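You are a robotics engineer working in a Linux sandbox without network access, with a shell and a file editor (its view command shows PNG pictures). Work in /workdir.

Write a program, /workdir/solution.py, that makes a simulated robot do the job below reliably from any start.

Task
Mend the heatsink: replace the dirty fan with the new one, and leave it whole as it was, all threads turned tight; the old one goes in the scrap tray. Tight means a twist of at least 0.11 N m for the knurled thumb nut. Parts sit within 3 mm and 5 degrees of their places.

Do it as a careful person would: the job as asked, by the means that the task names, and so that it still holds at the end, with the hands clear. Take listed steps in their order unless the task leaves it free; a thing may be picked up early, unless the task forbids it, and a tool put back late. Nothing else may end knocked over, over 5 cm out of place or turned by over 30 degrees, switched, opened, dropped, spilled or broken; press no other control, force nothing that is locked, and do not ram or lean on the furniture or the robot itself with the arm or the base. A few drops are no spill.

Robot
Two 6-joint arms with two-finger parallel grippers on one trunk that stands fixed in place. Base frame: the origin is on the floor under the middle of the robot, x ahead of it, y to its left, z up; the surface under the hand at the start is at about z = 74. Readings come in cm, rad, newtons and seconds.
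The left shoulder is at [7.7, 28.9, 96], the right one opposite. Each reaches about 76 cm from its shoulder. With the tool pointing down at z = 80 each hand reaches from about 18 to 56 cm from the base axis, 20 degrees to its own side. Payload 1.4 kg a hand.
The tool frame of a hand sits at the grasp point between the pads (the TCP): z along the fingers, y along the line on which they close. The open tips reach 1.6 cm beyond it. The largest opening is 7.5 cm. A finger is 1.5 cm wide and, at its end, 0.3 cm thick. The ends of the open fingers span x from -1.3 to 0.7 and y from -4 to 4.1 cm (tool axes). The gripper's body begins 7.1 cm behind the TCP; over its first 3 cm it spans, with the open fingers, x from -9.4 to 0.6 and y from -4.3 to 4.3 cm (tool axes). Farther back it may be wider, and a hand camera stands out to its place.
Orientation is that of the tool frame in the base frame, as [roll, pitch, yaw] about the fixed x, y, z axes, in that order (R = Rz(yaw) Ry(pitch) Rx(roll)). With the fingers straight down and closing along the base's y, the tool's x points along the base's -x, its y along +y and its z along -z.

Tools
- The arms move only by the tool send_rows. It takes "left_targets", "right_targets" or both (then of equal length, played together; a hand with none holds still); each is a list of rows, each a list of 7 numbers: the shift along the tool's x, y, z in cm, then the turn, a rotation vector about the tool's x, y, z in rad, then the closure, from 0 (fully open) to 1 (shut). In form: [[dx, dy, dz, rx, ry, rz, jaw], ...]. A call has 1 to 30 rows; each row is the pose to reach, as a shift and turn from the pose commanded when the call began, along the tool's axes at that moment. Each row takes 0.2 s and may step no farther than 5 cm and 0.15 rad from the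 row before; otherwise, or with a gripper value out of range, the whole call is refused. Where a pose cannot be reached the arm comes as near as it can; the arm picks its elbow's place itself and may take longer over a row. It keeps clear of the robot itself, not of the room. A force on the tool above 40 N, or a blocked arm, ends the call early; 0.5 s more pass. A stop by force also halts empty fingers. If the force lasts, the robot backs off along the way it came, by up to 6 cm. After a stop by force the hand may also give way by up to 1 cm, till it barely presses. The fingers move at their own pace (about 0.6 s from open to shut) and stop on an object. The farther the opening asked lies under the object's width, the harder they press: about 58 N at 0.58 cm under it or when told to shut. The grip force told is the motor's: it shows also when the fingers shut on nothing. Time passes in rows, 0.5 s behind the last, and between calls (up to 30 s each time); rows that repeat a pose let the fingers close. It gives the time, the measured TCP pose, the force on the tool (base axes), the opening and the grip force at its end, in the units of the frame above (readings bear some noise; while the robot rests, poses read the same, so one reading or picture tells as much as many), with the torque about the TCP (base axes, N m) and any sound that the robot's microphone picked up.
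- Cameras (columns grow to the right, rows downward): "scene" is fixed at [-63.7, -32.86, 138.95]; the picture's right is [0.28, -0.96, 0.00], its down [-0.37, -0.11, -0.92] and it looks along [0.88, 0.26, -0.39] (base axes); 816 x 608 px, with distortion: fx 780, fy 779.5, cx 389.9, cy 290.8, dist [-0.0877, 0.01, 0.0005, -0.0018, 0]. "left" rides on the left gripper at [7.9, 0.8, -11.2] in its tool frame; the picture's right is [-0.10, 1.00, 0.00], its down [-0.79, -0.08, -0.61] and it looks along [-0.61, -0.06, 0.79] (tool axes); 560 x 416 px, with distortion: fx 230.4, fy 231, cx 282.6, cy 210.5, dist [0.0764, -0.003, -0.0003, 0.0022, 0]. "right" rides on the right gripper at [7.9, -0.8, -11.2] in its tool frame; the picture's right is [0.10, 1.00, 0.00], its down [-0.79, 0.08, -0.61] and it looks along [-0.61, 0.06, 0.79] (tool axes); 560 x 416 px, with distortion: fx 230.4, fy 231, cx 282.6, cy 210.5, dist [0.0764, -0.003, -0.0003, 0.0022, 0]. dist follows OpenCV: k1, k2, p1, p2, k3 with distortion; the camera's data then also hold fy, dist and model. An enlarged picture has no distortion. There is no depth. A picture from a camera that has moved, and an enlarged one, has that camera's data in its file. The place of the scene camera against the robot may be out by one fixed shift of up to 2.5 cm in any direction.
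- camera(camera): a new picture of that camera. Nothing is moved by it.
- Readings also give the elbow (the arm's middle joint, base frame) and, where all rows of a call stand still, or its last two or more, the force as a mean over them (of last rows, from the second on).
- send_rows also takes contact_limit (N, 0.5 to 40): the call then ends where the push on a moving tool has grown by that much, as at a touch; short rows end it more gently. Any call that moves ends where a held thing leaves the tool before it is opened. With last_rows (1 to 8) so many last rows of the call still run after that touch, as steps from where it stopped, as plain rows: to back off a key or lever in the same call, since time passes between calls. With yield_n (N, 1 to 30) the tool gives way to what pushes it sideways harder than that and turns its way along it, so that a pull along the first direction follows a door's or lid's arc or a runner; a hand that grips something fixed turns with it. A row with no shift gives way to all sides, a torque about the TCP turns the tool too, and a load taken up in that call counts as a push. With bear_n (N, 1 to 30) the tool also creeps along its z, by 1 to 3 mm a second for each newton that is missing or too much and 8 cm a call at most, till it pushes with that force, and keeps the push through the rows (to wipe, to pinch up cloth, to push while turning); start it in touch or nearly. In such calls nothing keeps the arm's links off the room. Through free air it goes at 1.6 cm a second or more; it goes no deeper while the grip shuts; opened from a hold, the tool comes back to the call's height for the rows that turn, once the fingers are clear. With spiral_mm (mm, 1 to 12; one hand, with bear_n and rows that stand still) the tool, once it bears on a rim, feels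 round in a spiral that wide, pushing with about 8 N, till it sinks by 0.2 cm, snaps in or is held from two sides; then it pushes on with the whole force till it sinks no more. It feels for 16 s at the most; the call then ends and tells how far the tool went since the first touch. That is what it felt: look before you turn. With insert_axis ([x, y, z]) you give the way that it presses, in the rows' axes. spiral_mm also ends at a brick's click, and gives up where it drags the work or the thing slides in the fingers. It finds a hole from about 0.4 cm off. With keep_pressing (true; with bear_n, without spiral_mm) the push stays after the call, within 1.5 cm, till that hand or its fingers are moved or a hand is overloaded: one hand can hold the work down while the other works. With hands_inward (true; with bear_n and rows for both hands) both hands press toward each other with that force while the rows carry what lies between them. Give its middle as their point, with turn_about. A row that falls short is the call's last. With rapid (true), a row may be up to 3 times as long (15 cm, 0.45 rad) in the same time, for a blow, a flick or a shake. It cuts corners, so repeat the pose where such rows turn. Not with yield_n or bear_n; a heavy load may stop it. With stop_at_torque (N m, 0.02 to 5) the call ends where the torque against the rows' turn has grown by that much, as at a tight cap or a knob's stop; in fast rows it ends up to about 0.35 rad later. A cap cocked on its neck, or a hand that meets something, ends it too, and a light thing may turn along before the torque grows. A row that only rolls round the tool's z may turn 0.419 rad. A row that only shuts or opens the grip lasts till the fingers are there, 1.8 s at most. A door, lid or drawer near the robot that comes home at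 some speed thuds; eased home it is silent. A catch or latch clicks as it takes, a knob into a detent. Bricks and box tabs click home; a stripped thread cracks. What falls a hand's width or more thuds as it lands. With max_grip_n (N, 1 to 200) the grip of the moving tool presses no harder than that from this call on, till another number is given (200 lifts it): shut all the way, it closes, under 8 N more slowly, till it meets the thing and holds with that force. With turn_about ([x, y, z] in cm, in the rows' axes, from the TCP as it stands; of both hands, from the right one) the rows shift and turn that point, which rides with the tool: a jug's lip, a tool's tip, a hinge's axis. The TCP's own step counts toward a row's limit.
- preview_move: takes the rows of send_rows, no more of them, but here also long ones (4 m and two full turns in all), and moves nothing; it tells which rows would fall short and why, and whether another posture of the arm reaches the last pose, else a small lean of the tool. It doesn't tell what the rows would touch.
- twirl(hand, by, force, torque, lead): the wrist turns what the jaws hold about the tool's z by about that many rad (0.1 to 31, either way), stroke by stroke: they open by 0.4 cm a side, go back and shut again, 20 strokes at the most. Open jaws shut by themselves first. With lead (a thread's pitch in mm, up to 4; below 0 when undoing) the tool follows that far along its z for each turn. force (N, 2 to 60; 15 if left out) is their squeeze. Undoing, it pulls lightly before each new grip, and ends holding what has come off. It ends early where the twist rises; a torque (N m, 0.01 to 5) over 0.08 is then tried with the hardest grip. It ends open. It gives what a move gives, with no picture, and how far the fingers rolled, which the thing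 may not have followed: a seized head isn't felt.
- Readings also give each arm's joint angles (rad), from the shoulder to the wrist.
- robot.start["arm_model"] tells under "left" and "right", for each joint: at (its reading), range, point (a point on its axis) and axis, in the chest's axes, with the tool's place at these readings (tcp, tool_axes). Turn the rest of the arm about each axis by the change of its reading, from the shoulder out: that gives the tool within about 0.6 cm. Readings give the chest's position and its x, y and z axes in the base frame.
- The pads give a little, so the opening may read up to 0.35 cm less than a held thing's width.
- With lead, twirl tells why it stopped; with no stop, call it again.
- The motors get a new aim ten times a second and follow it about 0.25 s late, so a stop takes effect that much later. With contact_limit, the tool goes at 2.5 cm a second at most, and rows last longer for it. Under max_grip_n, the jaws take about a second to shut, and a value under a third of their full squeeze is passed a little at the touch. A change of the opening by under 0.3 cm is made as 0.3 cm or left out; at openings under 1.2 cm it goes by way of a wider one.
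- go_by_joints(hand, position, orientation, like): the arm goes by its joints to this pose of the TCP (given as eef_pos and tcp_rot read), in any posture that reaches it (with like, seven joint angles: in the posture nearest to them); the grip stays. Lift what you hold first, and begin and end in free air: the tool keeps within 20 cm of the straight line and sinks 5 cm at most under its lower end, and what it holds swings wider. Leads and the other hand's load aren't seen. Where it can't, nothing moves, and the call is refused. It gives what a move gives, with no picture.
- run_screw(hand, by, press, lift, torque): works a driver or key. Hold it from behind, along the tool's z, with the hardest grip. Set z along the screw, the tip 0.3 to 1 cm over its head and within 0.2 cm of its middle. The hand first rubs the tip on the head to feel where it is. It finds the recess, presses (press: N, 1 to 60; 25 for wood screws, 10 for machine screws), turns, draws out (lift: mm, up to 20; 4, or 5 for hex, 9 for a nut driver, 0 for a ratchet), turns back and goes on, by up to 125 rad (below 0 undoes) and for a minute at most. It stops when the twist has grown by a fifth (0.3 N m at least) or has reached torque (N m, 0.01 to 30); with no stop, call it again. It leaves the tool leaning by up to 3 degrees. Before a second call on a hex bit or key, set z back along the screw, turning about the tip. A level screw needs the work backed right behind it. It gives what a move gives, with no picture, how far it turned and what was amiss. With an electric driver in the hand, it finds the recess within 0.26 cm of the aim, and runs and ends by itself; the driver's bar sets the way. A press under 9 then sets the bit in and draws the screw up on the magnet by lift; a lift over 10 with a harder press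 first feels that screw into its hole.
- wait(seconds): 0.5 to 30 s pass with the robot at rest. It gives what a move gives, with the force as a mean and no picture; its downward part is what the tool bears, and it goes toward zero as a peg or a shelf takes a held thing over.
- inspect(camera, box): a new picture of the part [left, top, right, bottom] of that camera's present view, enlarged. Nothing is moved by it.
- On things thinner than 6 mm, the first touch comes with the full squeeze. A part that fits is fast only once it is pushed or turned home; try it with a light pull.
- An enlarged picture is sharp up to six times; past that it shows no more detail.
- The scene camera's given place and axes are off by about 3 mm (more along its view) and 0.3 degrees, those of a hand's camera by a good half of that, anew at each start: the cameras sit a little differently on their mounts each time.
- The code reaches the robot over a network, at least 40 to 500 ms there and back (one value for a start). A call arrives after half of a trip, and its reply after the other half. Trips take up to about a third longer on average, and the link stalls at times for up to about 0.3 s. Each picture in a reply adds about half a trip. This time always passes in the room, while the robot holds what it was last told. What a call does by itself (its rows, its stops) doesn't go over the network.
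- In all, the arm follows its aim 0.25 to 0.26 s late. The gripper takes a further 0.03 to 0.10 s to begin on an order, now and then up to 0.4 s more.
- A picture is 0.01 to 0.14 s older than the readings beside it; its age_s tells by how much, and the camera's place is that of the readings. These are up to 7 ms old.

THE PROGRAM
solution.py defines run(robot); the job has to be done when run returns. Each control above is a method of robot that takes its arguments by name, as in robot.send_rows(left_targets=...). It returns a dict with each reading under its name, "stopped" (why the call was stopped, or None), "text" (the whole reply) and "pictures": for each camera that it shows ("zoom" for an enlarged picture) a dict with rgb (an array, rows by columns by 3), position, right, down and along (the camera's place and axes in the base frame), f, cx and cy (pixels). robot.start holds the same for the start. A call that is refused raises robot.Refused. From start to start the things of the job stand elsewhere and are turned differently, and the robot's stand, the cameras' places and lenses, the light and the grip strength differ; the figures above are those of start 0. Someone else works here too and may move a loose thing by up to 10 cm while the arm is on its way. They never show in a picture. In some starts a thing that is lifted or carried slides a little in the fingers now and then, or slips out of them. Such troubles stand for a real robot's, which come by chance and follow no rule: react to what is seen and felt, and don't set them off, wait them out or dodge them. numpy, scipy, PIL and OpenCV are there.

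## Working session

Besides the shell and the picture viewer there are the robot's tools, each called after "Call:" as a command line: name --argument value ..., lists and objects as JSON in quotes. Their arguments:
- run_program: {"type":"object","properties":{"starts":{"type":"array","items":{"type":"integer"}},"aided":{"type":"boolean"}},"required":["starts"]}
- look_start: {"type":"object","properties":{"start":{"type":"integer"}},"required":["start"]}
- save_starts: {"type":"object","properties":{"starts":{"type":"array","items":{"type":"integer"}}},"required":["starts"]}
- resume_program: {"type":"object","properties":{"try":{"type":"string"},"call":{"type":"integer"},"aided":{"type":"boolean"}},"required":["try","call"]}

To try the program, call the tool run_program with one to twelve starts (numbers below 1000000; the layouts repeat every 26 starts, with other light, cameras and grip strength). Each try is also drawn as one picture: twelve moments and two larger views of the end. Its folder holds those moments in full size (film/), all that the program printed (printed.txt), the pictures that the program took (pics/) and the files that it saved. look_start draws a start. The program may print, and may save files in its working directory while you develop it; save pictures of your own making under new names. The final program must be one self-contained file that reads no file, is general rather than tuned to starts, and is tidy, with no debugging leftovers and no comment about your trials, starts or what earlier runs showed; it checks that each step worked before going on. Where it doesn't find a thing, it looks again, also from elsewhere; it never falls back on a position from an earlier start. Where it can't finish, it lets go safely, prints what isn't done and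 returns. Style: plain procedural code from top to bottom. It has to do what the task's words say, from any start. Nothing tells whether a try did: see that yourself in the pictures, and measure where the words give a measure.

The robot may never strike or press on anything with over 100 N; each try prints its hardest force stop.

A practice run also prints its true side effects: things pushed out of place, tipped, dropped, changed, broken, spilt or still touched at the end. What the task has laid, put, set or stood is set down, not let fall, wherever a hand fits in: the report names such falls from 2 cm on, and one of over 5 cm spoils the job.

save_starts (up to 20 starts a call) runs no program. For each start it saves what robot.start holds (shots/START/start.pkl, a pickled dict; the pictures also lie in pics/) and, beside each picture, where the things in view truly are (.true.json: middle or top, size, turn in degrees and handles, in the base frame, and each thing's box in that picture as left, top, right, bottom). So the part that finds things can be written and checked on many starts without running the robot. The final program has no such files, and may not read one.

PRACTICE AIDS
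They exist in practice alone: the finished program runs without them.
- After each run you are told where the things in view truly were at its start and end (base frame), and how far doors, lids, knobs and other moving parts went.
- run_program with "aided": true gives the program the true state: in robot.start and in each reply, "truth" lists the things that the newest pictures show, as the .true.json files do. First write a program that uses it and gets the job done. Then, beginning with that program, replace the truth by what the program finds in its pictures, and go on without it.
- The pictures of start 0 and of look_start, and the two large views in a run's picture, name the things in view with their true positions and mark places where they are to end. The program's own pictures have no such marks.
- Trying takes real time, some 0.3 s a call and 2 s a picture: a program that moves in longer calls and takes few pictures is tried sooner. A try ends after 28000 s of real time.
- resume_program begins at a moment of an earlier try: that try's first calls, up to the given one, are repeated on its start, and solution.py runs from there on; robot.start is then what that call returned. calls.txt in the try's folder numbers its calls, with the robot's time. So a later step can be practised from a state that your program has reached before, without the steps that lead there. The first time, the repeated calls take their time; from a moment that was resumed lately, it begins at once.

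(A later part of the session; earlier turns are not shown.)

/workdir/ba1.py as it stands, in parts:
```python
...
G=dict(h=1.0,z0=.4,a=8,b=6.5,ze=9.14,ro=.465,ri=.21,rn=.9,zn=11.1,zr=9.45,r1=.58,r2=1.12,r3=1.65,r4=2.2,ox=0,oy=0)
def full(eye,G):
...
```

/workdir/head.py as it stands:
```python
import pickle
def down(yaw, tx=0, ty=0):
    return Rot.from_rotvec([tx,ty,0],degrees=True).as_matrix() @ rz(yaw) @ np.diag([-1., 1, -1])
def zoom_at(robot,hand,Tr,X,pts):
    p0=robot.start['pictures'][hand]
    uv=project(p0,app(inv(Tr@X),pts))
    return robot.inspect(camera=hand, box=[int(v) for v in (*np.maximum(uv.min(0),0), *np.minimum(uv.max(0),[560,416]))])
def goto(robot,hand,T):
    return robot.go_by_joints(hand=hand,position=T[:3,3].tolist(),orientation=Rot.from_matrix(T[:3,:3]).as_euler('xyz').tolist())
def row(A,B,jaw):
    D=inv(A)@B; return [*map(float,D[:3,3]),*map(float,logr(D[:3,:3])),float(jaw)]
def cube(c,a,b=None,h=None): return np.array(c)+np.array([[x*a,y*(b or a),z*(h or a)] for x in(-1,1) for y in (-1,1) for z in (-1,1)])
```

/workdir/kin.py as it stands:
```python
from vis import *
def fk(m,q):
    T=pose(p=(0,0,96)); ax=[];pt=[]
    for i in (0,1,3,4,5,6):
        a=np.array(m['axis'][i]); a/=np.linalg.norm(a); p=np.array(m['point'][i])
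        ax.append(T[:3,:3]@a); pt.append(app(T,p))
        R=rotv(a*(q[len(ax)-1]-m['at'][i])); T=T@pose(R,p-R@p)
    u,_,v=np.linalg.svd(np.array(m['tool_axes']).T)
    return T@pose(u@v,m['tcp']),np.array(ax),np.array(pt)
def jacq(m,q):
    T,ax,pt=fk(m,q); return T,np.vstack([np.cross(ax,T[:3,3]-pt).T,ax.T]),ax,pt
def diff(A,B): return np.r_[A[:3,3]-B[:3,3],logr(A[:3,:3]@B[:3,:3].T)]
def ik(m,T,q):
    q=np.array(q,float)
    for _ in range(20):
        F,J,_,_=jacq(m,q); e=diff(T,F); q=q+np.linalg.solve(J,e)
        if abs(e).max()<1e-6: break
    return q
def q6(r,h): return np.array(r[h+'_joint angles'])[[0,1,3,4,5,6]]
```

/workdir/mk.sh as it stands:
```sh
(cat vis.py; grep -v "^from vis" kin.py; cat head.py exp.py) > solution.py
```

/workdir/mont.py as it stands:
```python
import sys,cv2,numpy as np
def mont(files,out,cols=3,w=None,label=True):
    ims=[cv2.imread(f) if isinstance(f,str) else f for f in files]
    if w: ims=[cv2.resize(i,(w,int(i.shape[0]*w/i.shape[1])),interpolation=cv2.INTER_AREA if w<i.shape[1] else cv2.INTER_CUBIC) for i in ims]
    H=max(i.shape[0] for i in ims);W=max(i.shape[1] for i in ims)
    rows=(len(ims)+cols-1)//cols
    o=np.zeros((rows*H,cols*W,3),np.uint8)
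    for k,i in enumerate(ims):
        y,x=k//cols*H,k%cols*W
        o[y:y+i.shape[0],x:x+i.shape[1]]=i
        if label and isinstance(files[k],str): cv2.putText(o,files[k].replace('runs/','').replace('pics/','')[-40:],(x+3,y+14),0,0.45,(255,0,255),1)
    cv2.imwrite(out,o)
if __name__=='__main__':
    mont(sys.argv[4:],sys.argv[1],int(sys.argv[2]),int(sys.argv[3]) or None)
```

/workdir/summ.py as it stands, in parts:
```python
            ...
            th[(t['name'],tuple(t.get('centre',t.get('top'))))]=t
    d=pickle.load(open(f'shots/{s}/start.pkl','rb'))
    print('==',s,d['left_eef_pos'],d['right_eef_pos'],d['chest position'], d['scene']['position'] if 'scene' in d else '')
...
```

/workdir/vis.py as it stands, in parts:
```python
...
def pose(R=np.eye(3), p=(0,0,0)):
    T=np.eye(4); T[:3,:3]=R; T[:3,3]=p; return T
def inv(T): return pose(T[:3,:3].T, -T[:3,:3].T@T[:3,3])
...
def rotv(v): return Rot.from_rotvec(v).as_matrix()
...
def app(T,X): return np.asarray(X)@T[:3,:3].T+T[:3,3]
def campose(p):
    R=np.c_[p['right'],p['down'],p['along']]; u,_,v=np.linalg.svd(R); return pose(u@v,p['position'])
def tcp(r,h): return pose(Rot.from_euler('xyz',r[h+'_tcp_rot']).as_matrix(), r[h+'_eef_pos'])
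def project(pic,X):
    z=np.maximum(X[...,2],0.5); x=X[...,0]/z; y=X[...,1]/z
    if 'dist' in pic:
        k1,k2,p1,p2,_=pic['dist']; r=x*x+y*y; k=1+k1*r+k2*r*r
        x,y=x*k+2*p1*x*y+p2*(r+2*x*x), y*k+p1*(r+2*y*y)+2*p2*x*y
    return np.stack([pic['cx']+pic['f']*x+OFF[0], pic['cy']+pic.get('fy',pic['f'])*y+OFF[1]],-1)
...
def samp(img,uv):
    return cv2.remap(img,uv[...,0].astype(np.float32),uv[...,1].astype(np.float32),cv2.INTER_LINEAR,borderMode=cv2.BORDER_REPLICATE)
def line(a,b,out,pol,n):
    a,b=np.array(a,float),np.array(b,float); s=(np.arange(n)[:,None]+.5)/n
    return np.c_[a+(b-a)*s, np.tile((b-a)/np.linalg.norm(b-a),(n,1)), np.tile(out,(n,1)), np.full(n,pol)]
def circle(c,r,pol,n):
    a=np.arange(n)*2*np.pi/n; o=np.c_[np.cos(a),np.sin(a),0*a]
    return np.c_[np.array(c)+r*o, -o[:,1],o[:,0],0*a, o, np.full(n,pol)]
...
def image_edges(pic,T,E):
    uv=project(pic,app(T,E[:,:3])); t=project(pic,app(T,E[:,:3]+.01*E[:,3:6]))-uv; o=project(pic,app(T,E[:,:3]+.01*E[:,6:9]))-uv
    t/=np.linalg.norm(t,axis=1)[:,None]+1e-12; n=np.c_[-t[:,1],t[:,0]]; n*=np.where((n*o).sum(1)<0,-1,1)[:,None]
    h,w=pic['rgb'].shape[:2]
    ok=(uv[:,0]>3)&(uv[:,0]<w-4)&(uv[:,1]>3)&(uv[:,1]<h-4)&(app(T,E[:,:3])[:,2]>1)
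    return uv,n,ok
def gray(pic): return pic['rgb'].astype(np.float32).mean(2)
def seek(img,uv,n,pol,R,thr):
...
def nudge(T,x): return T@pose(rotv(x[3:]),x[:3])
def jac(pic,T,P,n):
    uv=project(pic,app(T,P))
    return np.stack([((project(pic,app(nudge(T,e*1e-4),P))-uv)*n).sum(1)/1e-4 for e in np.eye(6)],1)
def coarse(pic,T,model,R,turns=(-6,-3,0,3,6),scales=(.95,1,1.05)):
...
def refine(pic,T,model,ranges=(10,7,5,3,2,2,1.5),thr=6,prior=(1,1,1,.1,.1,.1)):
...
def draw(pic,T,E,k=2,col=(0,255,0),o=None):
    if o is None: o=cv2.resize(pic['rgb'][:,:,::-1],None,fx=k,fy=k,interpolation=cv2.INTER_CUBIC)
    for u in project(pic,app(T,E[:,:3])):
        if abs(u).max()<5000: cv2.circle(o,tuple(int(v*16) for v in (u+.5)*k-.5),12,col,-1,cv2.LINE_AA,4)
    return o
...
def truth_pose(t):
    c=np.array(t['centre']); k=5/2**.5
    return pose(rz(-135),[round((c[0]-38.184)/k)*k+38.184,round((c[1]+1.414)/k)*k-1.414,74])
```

Call:
run_program --starts '[3]' --aided true

```text
start 3: the program ran to its end; ended at 494 s after 314 calls; force stops 0; side effects: none; picture: runs/006_start3/film.png
truly, at the start (base frame, cm): new fan middle [22.9, -13.7, 75.2], turned 98.0 degrees; dust filter middle [41.7, -4.9, 82.6], turned -135.0 degrees; wire guard middle [41.7, -4.9, 83.4], turned -135.0 degrees; knurled thumb nut middle [41.7, -1.4, 84.1], turned -135.0 degrees; knurled thumb nut middle [41.7, -8.5, 84.1], turned -135.0 degrees; dirty fan middle [41.7, -4.9, 81.0], turned -135.0 degrees; cool scrap top [53.4, 9.6, 74.4], turned -135.0 degrees; ribbed parts rest middle [37.1, -23.0, 74.6], turned -135.0 degrees; copper heatsink middle [41.7, -4.9, 78.9], turned -135.0 degrees; brown parts box lid flap middle [24.0, -27.6, 74.1], turned to 0.0 degrees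 (shut 90.0, open 0.0); scrap tray middle [53.4, 9.6, 75.7], turned -135.0 degrees; brown parts box lid middle [17.5, -34.1, 74.1], turned to 0.0 degrees (shut 90.0, open 0.0); brown parts box left lid wing middle [10.2, -26.4, 74.1], turned to 0.0 degrees (shut 90.0, open 0.0); brown parts box right lid wing middle [25.3, -41.4, 74.1], turned to 0.0 degrees (shut 90.0, open 0.0); leaflet middle [69.7, -30.3, 87.3], turned -130.0 degrees
truly, at the end (base frame, cm): new fan middle [22.9, -13.7, 75.2], turned 98.0 degrees; dust filter middle [41.7, -4.9, 82.6], turned -135.0 degrees; wire guard middle [41.7, -4.9, 83.4], turned -135.0 degrees; knurled thumb nut middle [41.7, -1.4, 84.1], turned -135.0 degrees; knurled thumb nut middle [41.7, -8.5, 84.1], turned -135.0 degrees; dirty fan middle [41.7, -4.9, 81.0], turned -135.0 degrees; cool scrap top [53.4, 9.6, 74.4], turned -135.0 degrees; ribbed parts rest middle [37.1, -23.0, 74.6], turned -135.0 degrees; brown parts box lid flap middle [24.0, -27.6, 74.1], turned to 0.0 degrees (shut 90.0, open 0.0); copper heatsink middle [41.7, -4.9, 78.9], turned -135.0 degrees; brown parts box right lid wing middle [25.3, -41.4, 74.1], turned to 0.0 degrees (shut 90.0, open 0.0); brown parts box lid middle [17.5, -34.1, 74.1], turned to 0.0 degrees (shut 90.0, open 0.0); brown parts box left lid wing middle [10.2, -26.4, 74.1], turned to 0.0 degrees (shut 90.0, open 0.0); leaflet middle [69.7, -30.3, 87.3], turned -130.0 degrees; brown parts box right back ear middle [18.9, -49.3, 74.1], turned to 0.0 degrees (shut 90.0, open 0.0); brown parts box back wall middle [10.7, -41.0, 74.1], turned to -0.0 degrees (shut 90.0, open 0.0)
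truly, parts that move: brown parts box lid flap turns from 90 (shut) to 0 (open) degrees: 0 at the start, 0 to 0 on the way, 0 at the end; brown parts box lid turns from 90 (shut) to 0 (open) degrees: 0 at the start, 0 to 0 on the way, 0 at the end; brown parts box left lid wing turns from 90 (shut) to 0 (open) degrees: 0 at the start, 0 to 0 on the way, 0 at the end; brown parts box right lid wing turns from 90 (shut) to 0 (open) degrees: 0 at the start, 0 to 0 on the way, 0 at the end; door turns from 0 (shut) to 100 (open) degrees: 0 at the start, 0 to 0 on the way, 0 at the end; brown parts box right back ear turns from 90 (shut) to 0 (open) degrees: 0 at the start, 0 to 0 on the way, 0 at the end; brown parts box back wall turns from 90 (shut) to 0 (open) degrees: -0 at the start, -0 to -0 on the way, -0 at the end
```

```bash
cd /workdir; python3 -c "import matplotlib" ; cat > plot.py <<'E'
import numpy as np,cv2
def plots(series,out,W=1500,Hh=190):
    o=np.full((Hh*len(series),W,3),255,np.uint8)
    cols=[(0,0,0),(255,0,0),(0,0,255),(0,160,0),(200,0,200),(0,160,200)]
    for k,(name,ys) in enumerate(series):
        a=np.concatenate([np.asarray(y,float) for y in ys]); lo,hi=np.nanmin(a),np.nanmax(a); n=max(len(y) for y in ys)
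        Y=lambda v:int(k*Hh+Hh-10-(v-lo)/(hi-lo+1e-9)*(Hh-25))
        cv2.line(o,(0,Y(0)),(W,Y(0)),(200,200,200)) if lo<0<hi else 0
        cv2.line(o,(0,k*Hh),(W,k*Hh),(90,90,90))
        for c,y in zip(cols,ys):
            p=[(int(20+i*(W-40)/max(n-1,1)),Y(v)) for i,v in enumerate(y) if np.isfinite(v)]
            for u,v in zip(p,p[1:]): cv2.line(o,u,v,c,1,cv2.LINE_AA)
            for u in p: cv2.circle(o,u,2,c,-1)
        cv2.putText(o,'%s [%.3f %.3f]'%(name,lo,hi),(5,k*Hh+14),0,.5,(0,0,0))
    cv2.imwrite(out,o)
E
cat > an6.py <<'E'
from kin import *
import ba1,pickle
from plot import plots
from mont import mont
ba1.G.update(pickle.load(open('ba1.pkl','rb'))[0])
L=pickle.load(open('runs/006_start3/log.pkl','rb')); h=L['hand']; m=L['start']['arm_model'][h]
H=truth_pose([t for t in L['start']['truth'] if t['name']=='copper heatsink'][0]); X=inv(tcp(L['start'],h))@campose(L['start']['pictures'][h])
Q=[];T=None
for e in L['steps']:
    q=[ik(m,tcp(e[k],h),e['qc']) for k in ('r','w','w2')]; qt=np.full(6,np.nan)
    if e['z']:
        pic=e['z']['pictures']['zoom']; T=coarse(pic,inv(campose(pic))@H,plate,50); T,_=refine(pic,T,ba1.model); qt=ik(m,H@inv(T)@inv(X),q[0])
    Q.append([e['qc'],*q,qt])
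Q=np.degrees(np.array(Q)); Q[:,4]-=np.nanmean(Q[:,4]-Q[:,2],0); Q-=Q[0,0].copy()
plots([('j%d cmd r w w2 true'%j,[Q[:,k,j] for k in range(5)]) for j in range(6)],'m1.png')
mont([e['z']['pictures']['zoom']['rgb'][:,:,::-1] for e in L['shots']],'m2.png',4)
print([e['r']['right_opening'] for e in L['shots']])
E
python3 an6.py
```

```text
[7.49, 5.98, 3.81, 1.89, 0.0, 7.49, 7.49, 7.49, 7.49]Traceback (most recent call last):
  File "<string>", line 1, in <module>
    import matplotlib
ModuleNotFoundError: No module named 'matplotlib'
```

View /workdir/m1.png

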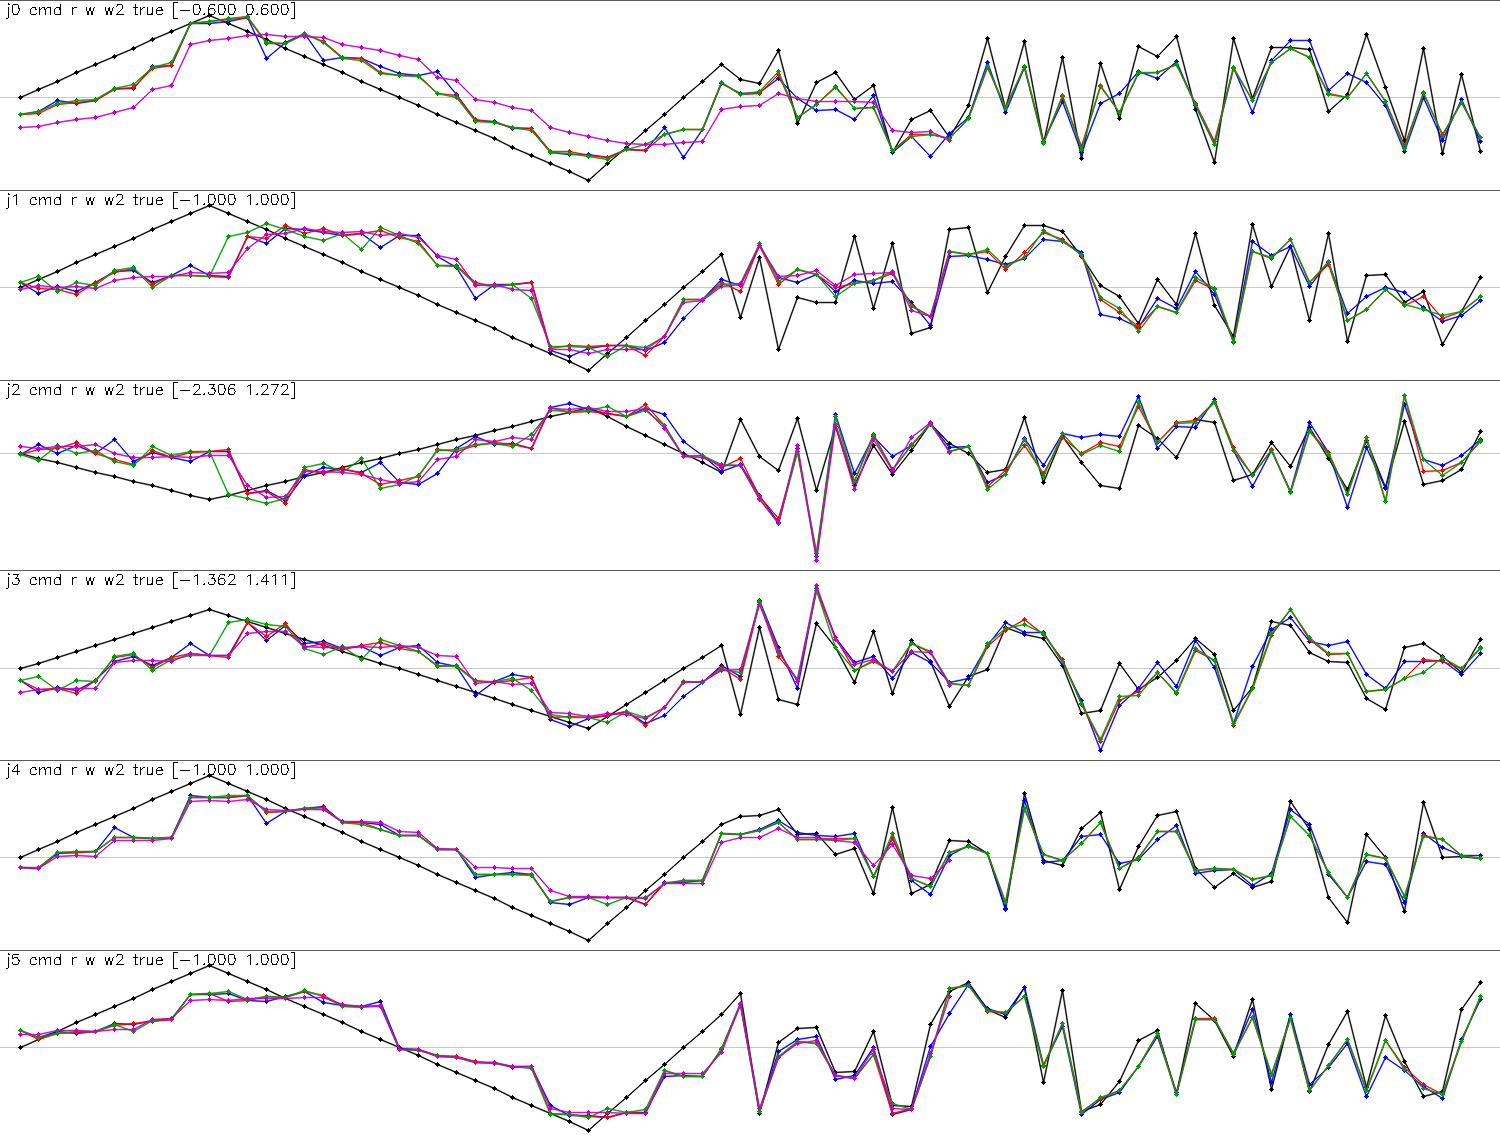

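View /workdir/m2.png

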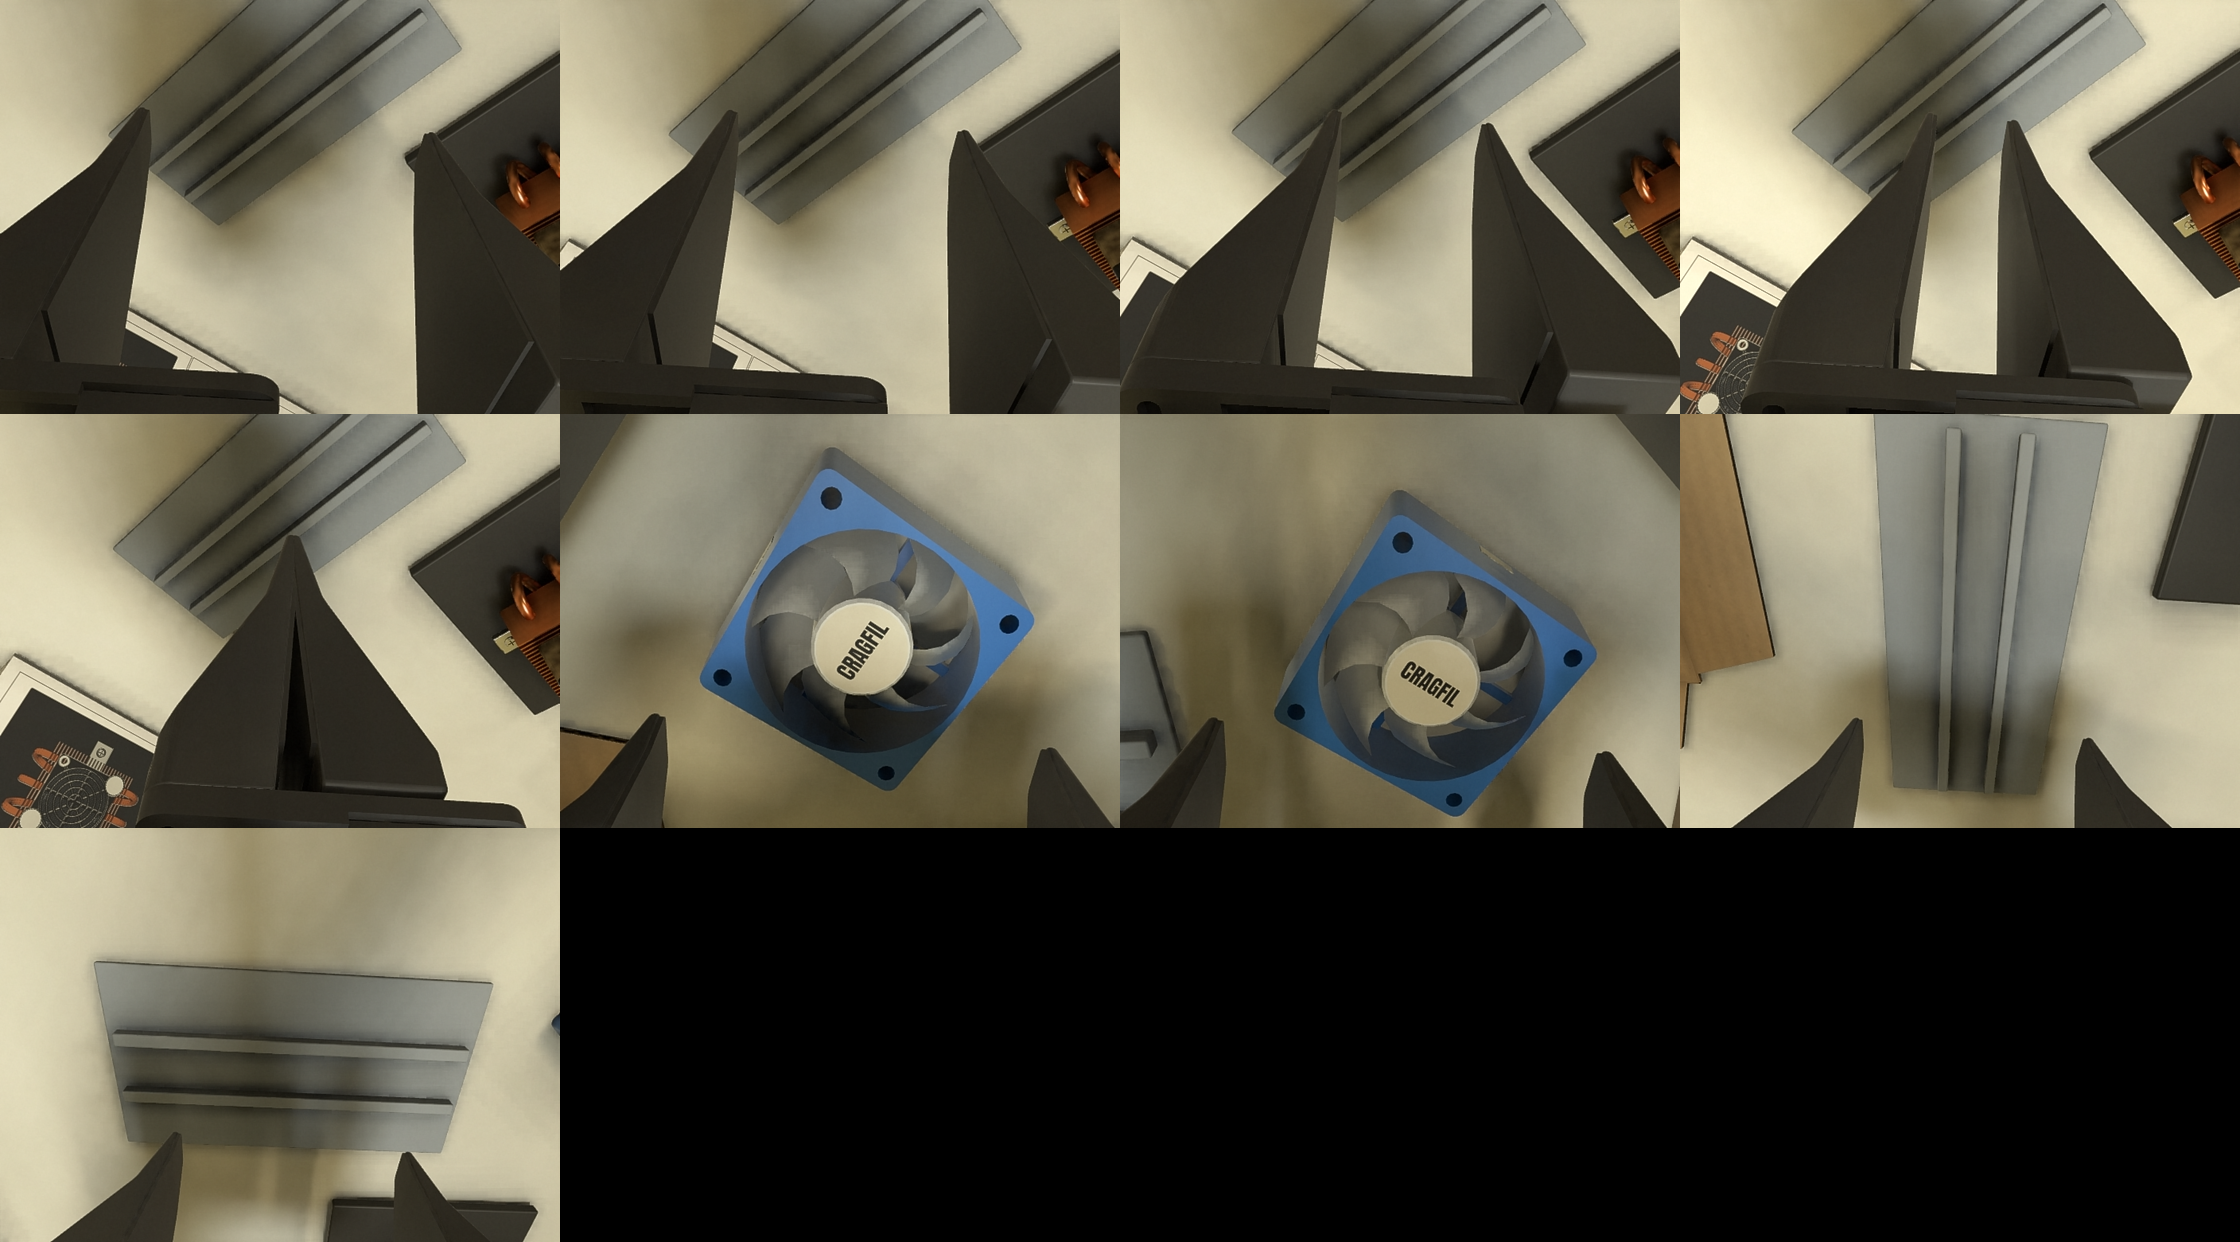

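```bash
cd /workdir; cat > exp.py <<'E'
def run(robot):
    th = {t['name']: t for t in robot.start['truth']}
    H = truth_pose(th['copper heatsink']); h=H[:3,3]
    hand = 'right' if h[1] < 0 else 'left'; other = 'left' if hand == 'right' else 'right'; sg = 1 if hand == 'right' else -1
    m=robot.start['arm_model'][hand]; X=inv(tcp(robot.start,hand))@campose(robot.start['pictures'][hand])
    log = dict(start=robot.start,hand=hand,steps=[],hold=[])
    goto(robot,other,pose(down(0),[30, sg*35, 100]))
    C=C0=pose(down(45*sg),h+[0,0,15]); r=goto(robot,hand,C); q0=ik(m,C,q6(r,hand))
    for k in range(20): log['hold'].append((C,robot.wait(seconds=.5)))
    rng=np.random.default_rng(0)
    def send(Ts,**kw):
        nonlocal C
        r=robot.send_rows(**{hand+'_targets':[row(C,T,0) for T in Ts]},**kw); C=Ts[-1]; return r
    up=lambda T,z:pose(T[:3,:3],T[:3,3]+[0,0,z])
    for mode in ('fast','med','slow','crawl','dither','dither2','limit','hold'):
        for k in range(10):
            G=pose(C0[:3,:3],C0[:3,3]+rng.uniform(-.2,.2,3)); q=ik(m,G,q0)
            send([up(G,1),up(G,2),up(G,2)]); kw={}
            if mode=='fast': Ts=[up(G,1),G]
            if mode=='med': Ts=[up(G,z) for z in np.linspace(2,0,7)[1:]]
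            if mode=='slow': Ts=[up(G,z) for z in np.linspace(2,0,15)[1:]]
            if mode=='crawl': Ts=[up(G,z) for z in np.linspace(2,0,31)[1:]]
            if mode=='limit': Ts=[up(G,z) for z in np.linspace(2,0,7)[1:]]; kw=dict(contact_limit=10)
            if mode=='hold': Ts=[up(G,z) for z in np.linspace(2,0,7)[1:]]+[G]*20
            if mode=='dither': Ts=[up(G,1)]+[fk(m,q+np.radians(a*(-1)**i*np.array([.6,1,-1,1,1,1])))[0] for i,a in enumerate(np.linspace(1.5,0,16))]
            if mode=='dither2': Ts=[up(G,1)]+[fk(m,q+np.radians(a*(-1)**(i//2)*np.array([.6,1,-1,1,1,1])))[0] for i,a in enumerate(np.linspace(1.2,0,28))]
            r=send(Ts,**kw); w=robot.wait(seconds=.5); z=zoom_at(robot,hand,tcp(w,hand),X,cube(h+[0,0,3],8,8,3))
            w2=robot.wait(seconds=3)
            log['steps'].append(dict(mode=mode,G=G,r=r,w=w,z=z,w2=w2))
    pickle.dump(log, open('log.pkl', 'wb'))
E
sh mk.sh
cat > an7.py <<'E'
from kin import *
import ba1,pickle,sys
from plot import plots
np.set_printoptions(precision=2,suppress=True,linewidth=200)
ba1.G.update(pickle.load(open('ba1.pkl','rb'))[0])
L=pickle.load(open(sys.argv[1]+'/log.pkl','rb')); h=L['hand']; m=L['start']['arm_model'][h]
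H=truth_pose([t for t in L['start']['truth'] if t['name']=='copper heatsink'][0]); X=inv(tcp(L['start'],h))@campose(L['start']['pictures'][h])
K=np.array([10,10,10,57.3,57.3,57.3])
print(np.array([diff(tcp(r,h),C)*K for C,r in L['hold']])[::2].T)
D={}
for e in L['steps']:
    pic=e['z']['pictures']['zoom']; T=coarse(pic,inv(campose(pic))@H,plate,50); T,_=refine(pic,T,ba1.model); Tt=H@inv(T)@inv(X)
    D.setdefault(e['mode'],[]).append([diff(tcp(e[k],h),e['G'])*K for k in ('r','w','w2')]+[diff(Tt,e['G'])*K,diff(Tt,tcp(e['w'],h))*K])
for k,v in D.items():
    v=np.array(v); print(k)
    for i,n in enumerate(('r','w','w2','true','true-w')): print('   ',n,'\t',v[:,i].mean(0),v[:,i].std(0))
E
```

```text
(no output)
```

Call:
run_program --starts '[3]' --aided true

```text
start 3: the program ran to its end; ended at 957 s after 422 calls; force stops 0; side effects: none; picture: runs/007_start3/film.png
truly, at the start (base frame, cm): new fan middle [22.9, -13.7, 75.2], turned 98.0 degrees; dust filter middle [41.7, -4.9, 82.6], turned -135.0 degrees; wire guard middle [41.7, -4.9, 83.4], turned -135.0 degrees; knurled thumb nut middle [41.7, -1.4, 84.1], turned -135.0 degrees; knurled thumb nut middle [41.7, -8.5, 84.1], turned -135.0 degrees; dirty fan middle [41.7, -4.9, 81.0], turned -135.0 degrees; cool scrap top [53.4, 9.6, 74.4], turned -135.0 degrees; ribbed parts rest middle [37.1, -23.0, 74.6], turned -135.0 degrees; copper heatsink middle [41.7, -4.9, 78.9], turned -135.0 degrees; brown parts box lid flap middle [24.0, -27.6, 74.1], turned to 0.0 degrees (shut 90.0, open 0.0); scrap tray middle [53.4, 9.6, 75.7], turned -135.0 degrees; brown parts box lid middle [17.5, -34.1, 74.1], turned to 0.0 degrees (shut 90.0, open 0.0); brown parts box left lid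 wing middle [10.2, -26.4, 74.1], turned to 0.0 degrees (shut 90.0, open 0.0); brown parts box right lid wing middle [25.3, -41.4, 74.1], turned to 0.0 degrees (shut 90.0, open 0.0); leaflet middle [69.7, -30.3, 87.3], turned -130.0 degrees
truly, at the end (base frame, cm): new fan middle [22.9, -13.7, 75.2], turned 98.0 degrees; dust filter middle [41.7, -4.9, 82.6], turned -135.0 degrees; wire guard middle [41.7, -4.9, 83.4], turned -135.0 degrees; knurled thumb nut middle [41.7, -1.4, 84.1], turned -135.0 degrees; knurled thumb nut middle [41.7, -8.5, 84.1], turned -135.0 degrees; dirty fan middle [41.7, -4.9, 81.0], turned -135.0 degrees; cool scrap top [53.4, 9.6, 74.4], turned -135.0 degrees; copper heatsink middle [41.7, -4.9, 78.9], turned -135.0 degrees; ribbed parts rest middle [37.1, -23.0, 74.6], turned -135.0 degrees; scrap tray middle [53.4, 9.6, 75.7], turned -135.0 degrees; brown parts box lid flap middle [24.0, -27.6, 74.1], turned to 0.0 degrees (shut 90.0, open 0.0); leaflet middle [69.7, -30.3, 87.3], turned -130.0 degrees; brown parts box lid middle [17.5, -34.1, 74.1], turned to 0.0 degrees (shut 90.0, open 0.0); brown parts box left lid wing middle [10.2, -26.4, 74.1], turned to 0.0 degrees (shut 90.0, open 0.0); door middle [40.4, 75.8, 99.9], turned to 0.0 degrees (shut 0.0, open 100.0); brown parts box right lid wing middle [25.3, -41.4, 74.1], turned to 0.0 degrees (shut 90.0, open 0.0)
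truly, parts that move: brown parts box lid flap turns from 90 (shut) to 0 (open) degrees: 0 at the start, 0 to 0 on the way, 0 at the end; brown parts box lid turns from 90 (shut) to 0 (open) degrees: 0 at the start, 0 to 0 on the way, 0 at the end; brown parts box left lid wing turns from 90 (shut) to 0 (open) degrees: 0 at the start, 0 to 0 on the way, 0 at the end; brown parts box right lid wing turns from 90 (shut) to 0 (open) degrees: 0 at the start, 0 to 0 on the way, 0 at the end; door turns from 0 (shut) to 100 (open) degrees: 0 at the start, 0 to 0 on the way, 0 at the end
```

```bash
cd /workdir; python3 an7.py runs/007_start3
```

```text
[[ 0.9   1.    1.    1.    1.    1.    1.    1.    1.    1.  ]
 [-0.1  -0.   -0.    0.1   0.2   0.3   0.3   0.4   0.4   0.5 ]
 [-0.5  -0.4  -0.4  -0.3  -0.3  -0.3  -0.2  -0.2  -0.2  -0.2 ]
 [ 0.23  0.23  0.23  0.23  0.23  0.23  0.19  0.19  0.19  0.19]
 [-0.1  -0.1  -0.1  -0.1  -0.1  -0.1  -0.06 -0.06 -0.06 -0.06]
 [-0.22 -0.22 -0.22 -0.22 -0.22 -0.22 -0.1  -0.1  -0.1  -0.1 ]]
fast
    r 	 [-0.95 -0.25 -2.01 -0.24  0.5   0.06] [0.9  0.78 1.06 0.11 0.16 0.07]
    w 	 [-1.11 -0.76 -2.41 -0.3   0.6   0.01] [0.84 0.78 0.89 0.09 0.1  0.05]
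    w2 	 [-1.11 -0.77 -2.37 -0.3   0.6   0.01] [0.82 0.78 0.86 0.09 0.09 0.05]
    true 	 [ 0.61 -7.7  -3.08 -0.92  1.71 -2.13] [1.07 1.11 0.99 0.09 0.12 0.08]
    true-w 	 [ 1.73 -6.94 -0.67 -0.63  1.11 -2.14] [0.38 0.55 0.2  0.02 0.04 0.07]
med
    r 	 [-1.24 -0.27 -1.73 -0.27  0.53  0.07] [0.44 0.52 1.09 0.08 0.13 0.05]
    w 	 [-1.33 -0.41 -1.76 -0.28  0.56  0.06] [0.39 0.36 1.01 0.07 0.08 0.05]
    w2 	 [-1.36 -0.44 -1.74 -0.28  0.56  0.06] [0.38 0.34 0.97 0.07 0.08 0.05]
    true 	 [ 0.21 -7.15 -2.39 -0.92  1.68 -2.04] [0.67 0.83 1.12 0.08 0.1  0.04]
    true-w 	 [ 1.54 -6.74 -0.63 -0.65  1.11 -2.1 ] [0.37 0.51 0.16 0.02 0.04 0.07]
slow
    r 	 [-0.82 -0.23 -1.19 -0.24  0.46  0.08] [0.57 0.63 0.96 0.06 0.12 0.06]
    w 	 [-0.93 -0.31 -1.2  -0.25  0.48  0.08] [0.54 0.44 0.94 0.06 0.12 0.06]
    w2 	 [-0.96 -0.36 -1.2  -0.26  0.49  0.07] [0.54 0.42 0.92 0.05 0.11 0.06]
    true 	 [ 0.58 -7.12 -1.86 -0.88  1.61 -2.04] [0.74 0.82 0.97 0.07 0.09 0.07]
    true-w 	 [ 1.51 -6.81 -0.66 -0.64  1.12 -2.13] [0.29 0.43 0.13 0.05 0.03 0.05]
crawl
    r 	 [-0.94 -0.63 -1.53 -0.26  0.47  0.08] [0.86 0.49 0.96 0.06 0.12 0.07]
    w 	 [-1.17 -0.68 -1.65 -0.3   0.52  0.08] [0.64 0.37 0.92 0.05 0.1  0.04]
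    w2 	 [-1.18 -0.7  -1.63 -0.3   0.53  0.07] [0.63 0.38 0.91 0.04 0.1  0.04]
    true 	 [ 0.56 -7.67 -2.31 -0.94  1.65 -2.05] [0.8  0.65 0.92 0.07 0.09 0.06]
    true-w 	 [ 1.73 -6.98 -0.66 -0.65  1.13 -2.14] [0.25 0.4  0.11 0.04 0.03 0.04]
dither
    r 	 [-0.92 -0.38 -0.67 -0.08  0.16  0.03] [0.46 0.47 1.2  0.14 0.22 0.07]
    w 	 [-0.87 -0.29 -0.64 -0.08  0.13  0.04] [0.47 0.4  1.21 0.14 0.19 0.08]
    w2 	 [-0.82 -0.3  -0.59 -0.07  0.12  0.04] [0.5  0.39 1.21 0.14 0.19 0.08]
    true 	 [ 0.94 -6.93 -1.31 -0.66  1.22 -2.09] [0.58 0.63 1.22 0.16 0.2  0.07]
    true-w 	 [ 1.81 -6.64 -0.67 -0.59  1.09 -2.13] [0.16 0.34 0.14 0.03 0.04 0.05]
dither2
    r 	 [-0.88 -0.02 -0.66 -0.04  0.15  0.01] [0.39 0.4  0.96 0.09 0.11 0.07]
    w 	 [-0.85 -0.08 -0.7  -0.05  0.16  0.01] [0.39 0.43 0.95 0.09 0.12 0.07]
    w2 	 [-0.83 -0.09 -0.7  -0.05  0.16  0.01] [0.38 0.43 0.93 0.09 0.12 0.07]
    true 	 [ 1.03 -6.95 -1.33 -0.66  1.24 -2.11] [0.45 0.53 1.02 0.1  0.14 0.07]
    true-w 	 [ 1.87 -6.87 -0.62 -0.62  1.08 -2.12] [0.21 0.2  0.12 0.04 0.04 0.05]
limit
    r 	 [-3.16 -2.39 39.56  0.33 -0.35  0.09] [ 2.31  2.33 11.75  0.25  0.35  0.05]
    w 	 [-3.19 -2.41 39.58  0.34 -0.35  0.09] [ 2.16  2.41 11.91  0.28  0.36  0.05]
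    w2 	 [-3.18 -2.47 39.5   0.34 -0.33  0.08] [ 2.15  2.49 11.83  0.27  0.34  0.06]
    true 	 [-1.89 -8.86 38.79 -0.28  0.79 -2.  ] [ 2.3   2.36 11.81  0.25  0.34  0.03]
    true-w 	 [ 1.31 -6.46 -0.79 -0.61  1.14 -2.09] [0.29 0.38 0.25 0.05 0.07 0.06]
hold
    r 	 [-8.17 -8.07 43.38  0.78 -0.91  0.03] [0.44 0.41 0.96 0.09 0.16 0.04]
    w 	 [-8.18 -8.08 43.38  0.78 -0.91  0.03] [0.42 0.41 0.96 0.09 0.16 0.04]
    w2 	 [-8.18 -8.09 43.43  0.79 -0.92  0.03] [0.4  0.4  0.92 0.1  0.16 0.04]
    true 	 [ -7.15 -14.5   42.67   0.1    0.3   -2.08] [0.59 0.66 0.97 0.11 0.15 0.04]
    true-w 	 [ 1.03 -6.41 -0.71 -0.66  1.22 -2.1 ] [0.25 0.35 0.09 0.04 0.03 0.06]
```

```bash
cd /workdir; cat > an8.py <<'E'
from kin import *
import pickle
from mont import mont
L=pickle.load(open('runs/006_start3/log.pkl','rb')); h='right'
ims=[]
for e in L['shots'][:3:2]:
    pic=e['z']['pictures']['zoom']; X=inv(tcp(e['r'],h))@campose(pic)
    X=pose(rotv(np.radians([.2,.1,.3])),[-.04,-.15,-.16])@X
    for sg in (-1,1):
        xs,zs=np.meshgrid(np.arange(-4,2,.0125),np.arange(-5,2.5,.0125)); P=np.stack([xs,0*xs+sg*e['r']['right_opening']/2,zs],-1)
        o=samp(pic['rgb'][:,:,::-1].copy(),project(pic,app(inv(X),P))); o=(255*(o/255.)**.55).astype(np.uint8)
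        for x in range(-4,3): cv2.line(o,((x+4)*80,0),((x+4)*80,600),(0,255,0) if x else (0,0,255))
        for z in range(-5,3): cv2.line(o,(0,(z+5)*80),(600,(z+5)*80),(0,255,0) if z else (0,0,255))
        ims.append(o)
mont(ims,'m1.png',4)
E
python3 an8.py
```

```text
(no output)
```

View /workdir/m1.png

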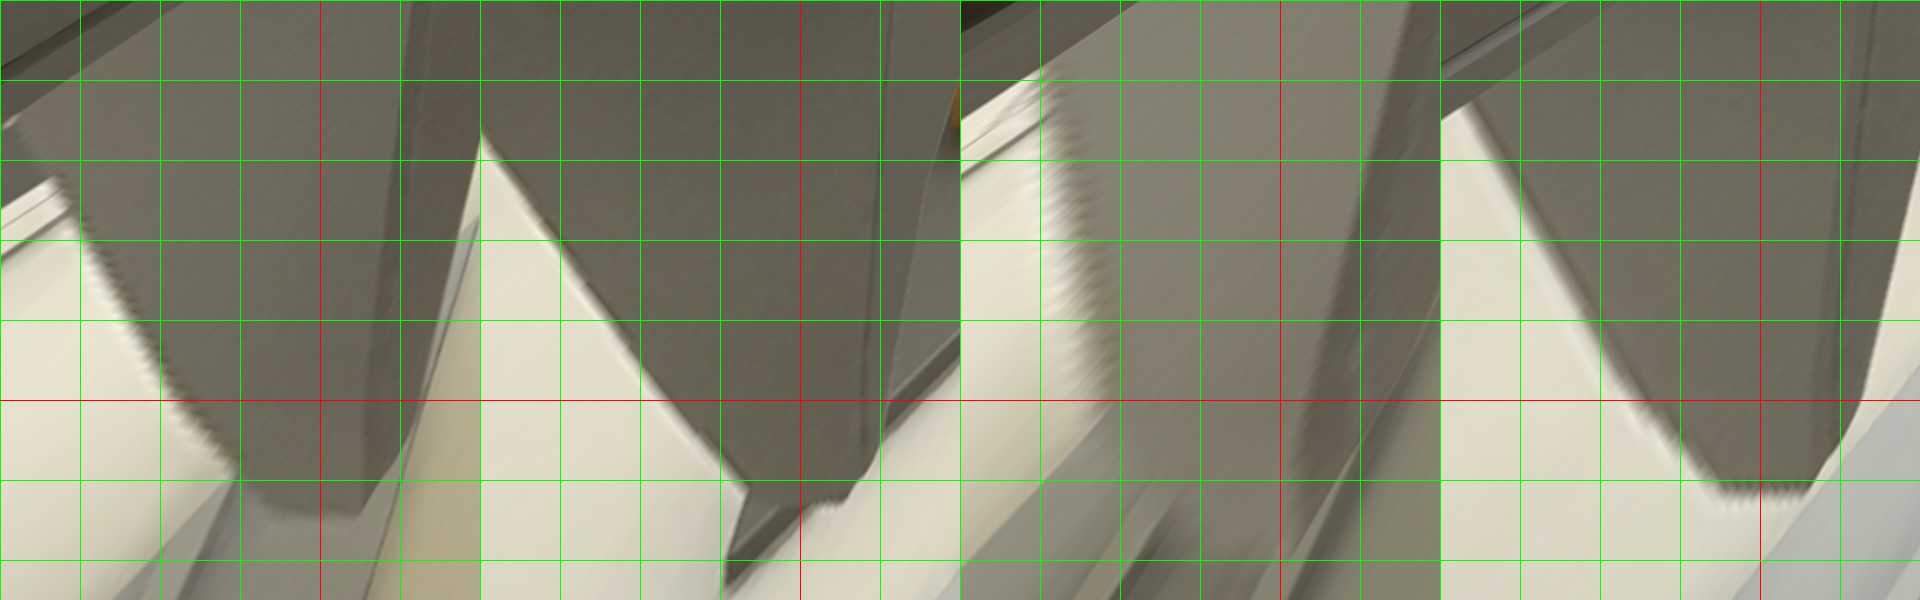

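```bash
cd /workdir; cat > fing.py <<'E'
from kin import *
import pickle
from mont import mont
np.set_printoptions(precision=3,suppress=True,linewidth=200)
V=np.array([[-3.6,.25,-3.],[-1.75,.03,0],[-.62,0,1.55],[.55,0,1.55],[.55,.2,1.55],[.6,.72,-.3],[1.0,2.3,-3.]])
SEG=[(0,1,-1,16),(1,2,-1,10),(2,3,-1,8),(4,5,1,16),(5,6,1,20)]
def fingers(w,V):
    E=[]
    for s in (-1,1):
        P=(V+[0,w/2,0])*[1,s,1]
        for a,b,o,n in SEG:
            d=(P[b]-P[a])*.06; E.append(line(P[a]+d,P[b]-d,(0,o*s,0),1,n))
    E=np.vstack(E); return np.c_[E,np.arange(len(E))]
if __name__=='__main__':
  views=[]
  L=pickle.load(open('runs/006_start3/log.pkl','rb'))
  for e in L['shots']:
    pic=e['z']['pictures']['zoom']; w=e['r']['right_opening']
    if w>3: views.append(dict(key=(3,'right'),pic=pic,w=w,X=inv(campose(pic))@tcp(e['r'],'right')))
  for s in range(32):
    d=pickle.load(open(f'shots/{s}/start.pkl','rb'))
    for h in ('left','right'): views.append(dict(key=(s,h),pic=d[h],w=7.49,X=inv(campose(d[h]))@tcp(d,h)))
  M=np.array([diff(inv(v['X']),inv(views[0]['X'])) for v in views if v['key'][1]=='right'][7:]); print('given mount std',M.std(0)*[1,1,1,57,57,57])
  keys=sorted({v['key'] for v in views}); D={k:np.zeros(6) for k in keys}; V0=V.copy()
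  for it,R in enumerate((5,5,4,4,3,3,2,2,1.5,1.5,1,1,1)):
    N=21+6*len(keys); H=np.zeros((N,N)); b=np.zeros(N); sg=np.r_[np.full(21,.3),np.tile([.17,.17,.17,.003,.003,.003],len(keys))]; sg[[7,10]]=.05
    x0=np.r_[(V-V0).ravel(),np.concatenate([D[k] for k in keys])]; H+=np.diag(1/sg**2)*.25; b-=x0/sg**2*.25; rs=[]
    for v in views:
        pic=v['pic']; T=nudge(v['X'],D[v['key']]); E=fingers(v['w'],V); uv,n,ok=image_edges(pic,T,E); k=pic['f']/230
        d,g,_=seek(cv2.GaussianBlur(gray(pic),(0,0),.7),uv,n,E[:,9],R*k,10); ok&=g; w=ok/(1+(d/(R*k*.4))**2)**2
        Jv=np.stack([((project(pic,app(T,fingers(v['w'],V+e.reshape(7,3)*1e-4)[:,:3]))-uv)*n).sum(1)/1e-4 for e in np.eye(21)],1)
        J=np.c_[Jv,jac(pic,T,E[:,:3],n)]; i=np.r_[0:21,21+6*keys.index(v['key'])+np.arange(6)]
        H[np.ix_(i,i)]+=(J.T*w)@J; b[i]+=(J.T*w)@d; rs.append(d[ok&(abs(d)<1)]); v['T']=T
    x=np.linalg.solve(H,b); V=V+x[:21].reshape(7,3)
    for j,k in enumerate(keys): D[k]=D[k]+x[21+6*j:27+6*j]
  print(np.concatenate(rs).std(),len(np.concatenate(rs))/len(views)/len(E)); print(repr(V))
  for h in ('left','right'): A=np.array([D[k] for k in keys if k[1]==h])*[1,1,1,57,57,57]; print(h,A.mean(0),A.std(0))
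  for k in ((3,'right'),(29,'right'),(10,'left')): print(k,D[k])
  mont([draw(v['pic'],v['T'],fingers(v['w'],V),2)[150:650] for v in views[0:3:2]]+[draw(v['pic'],v['T'],fingers(v['w'],V),3)[400:900,300:1420] for v in views[10:12]],'m1.png',2,900)
E
python3 fing.py
```

```text
Traceback (most recent call last):
  File "/workdir/fing.py", line 22, in <module>
    for h in ('left','right'): views.append(dict(key=(s,h),pic=d[h],w=7.49,X=inv(campose(d[h]))@tcp(d,h)))
                                                               ~^^^
KeyError: 'left'
```

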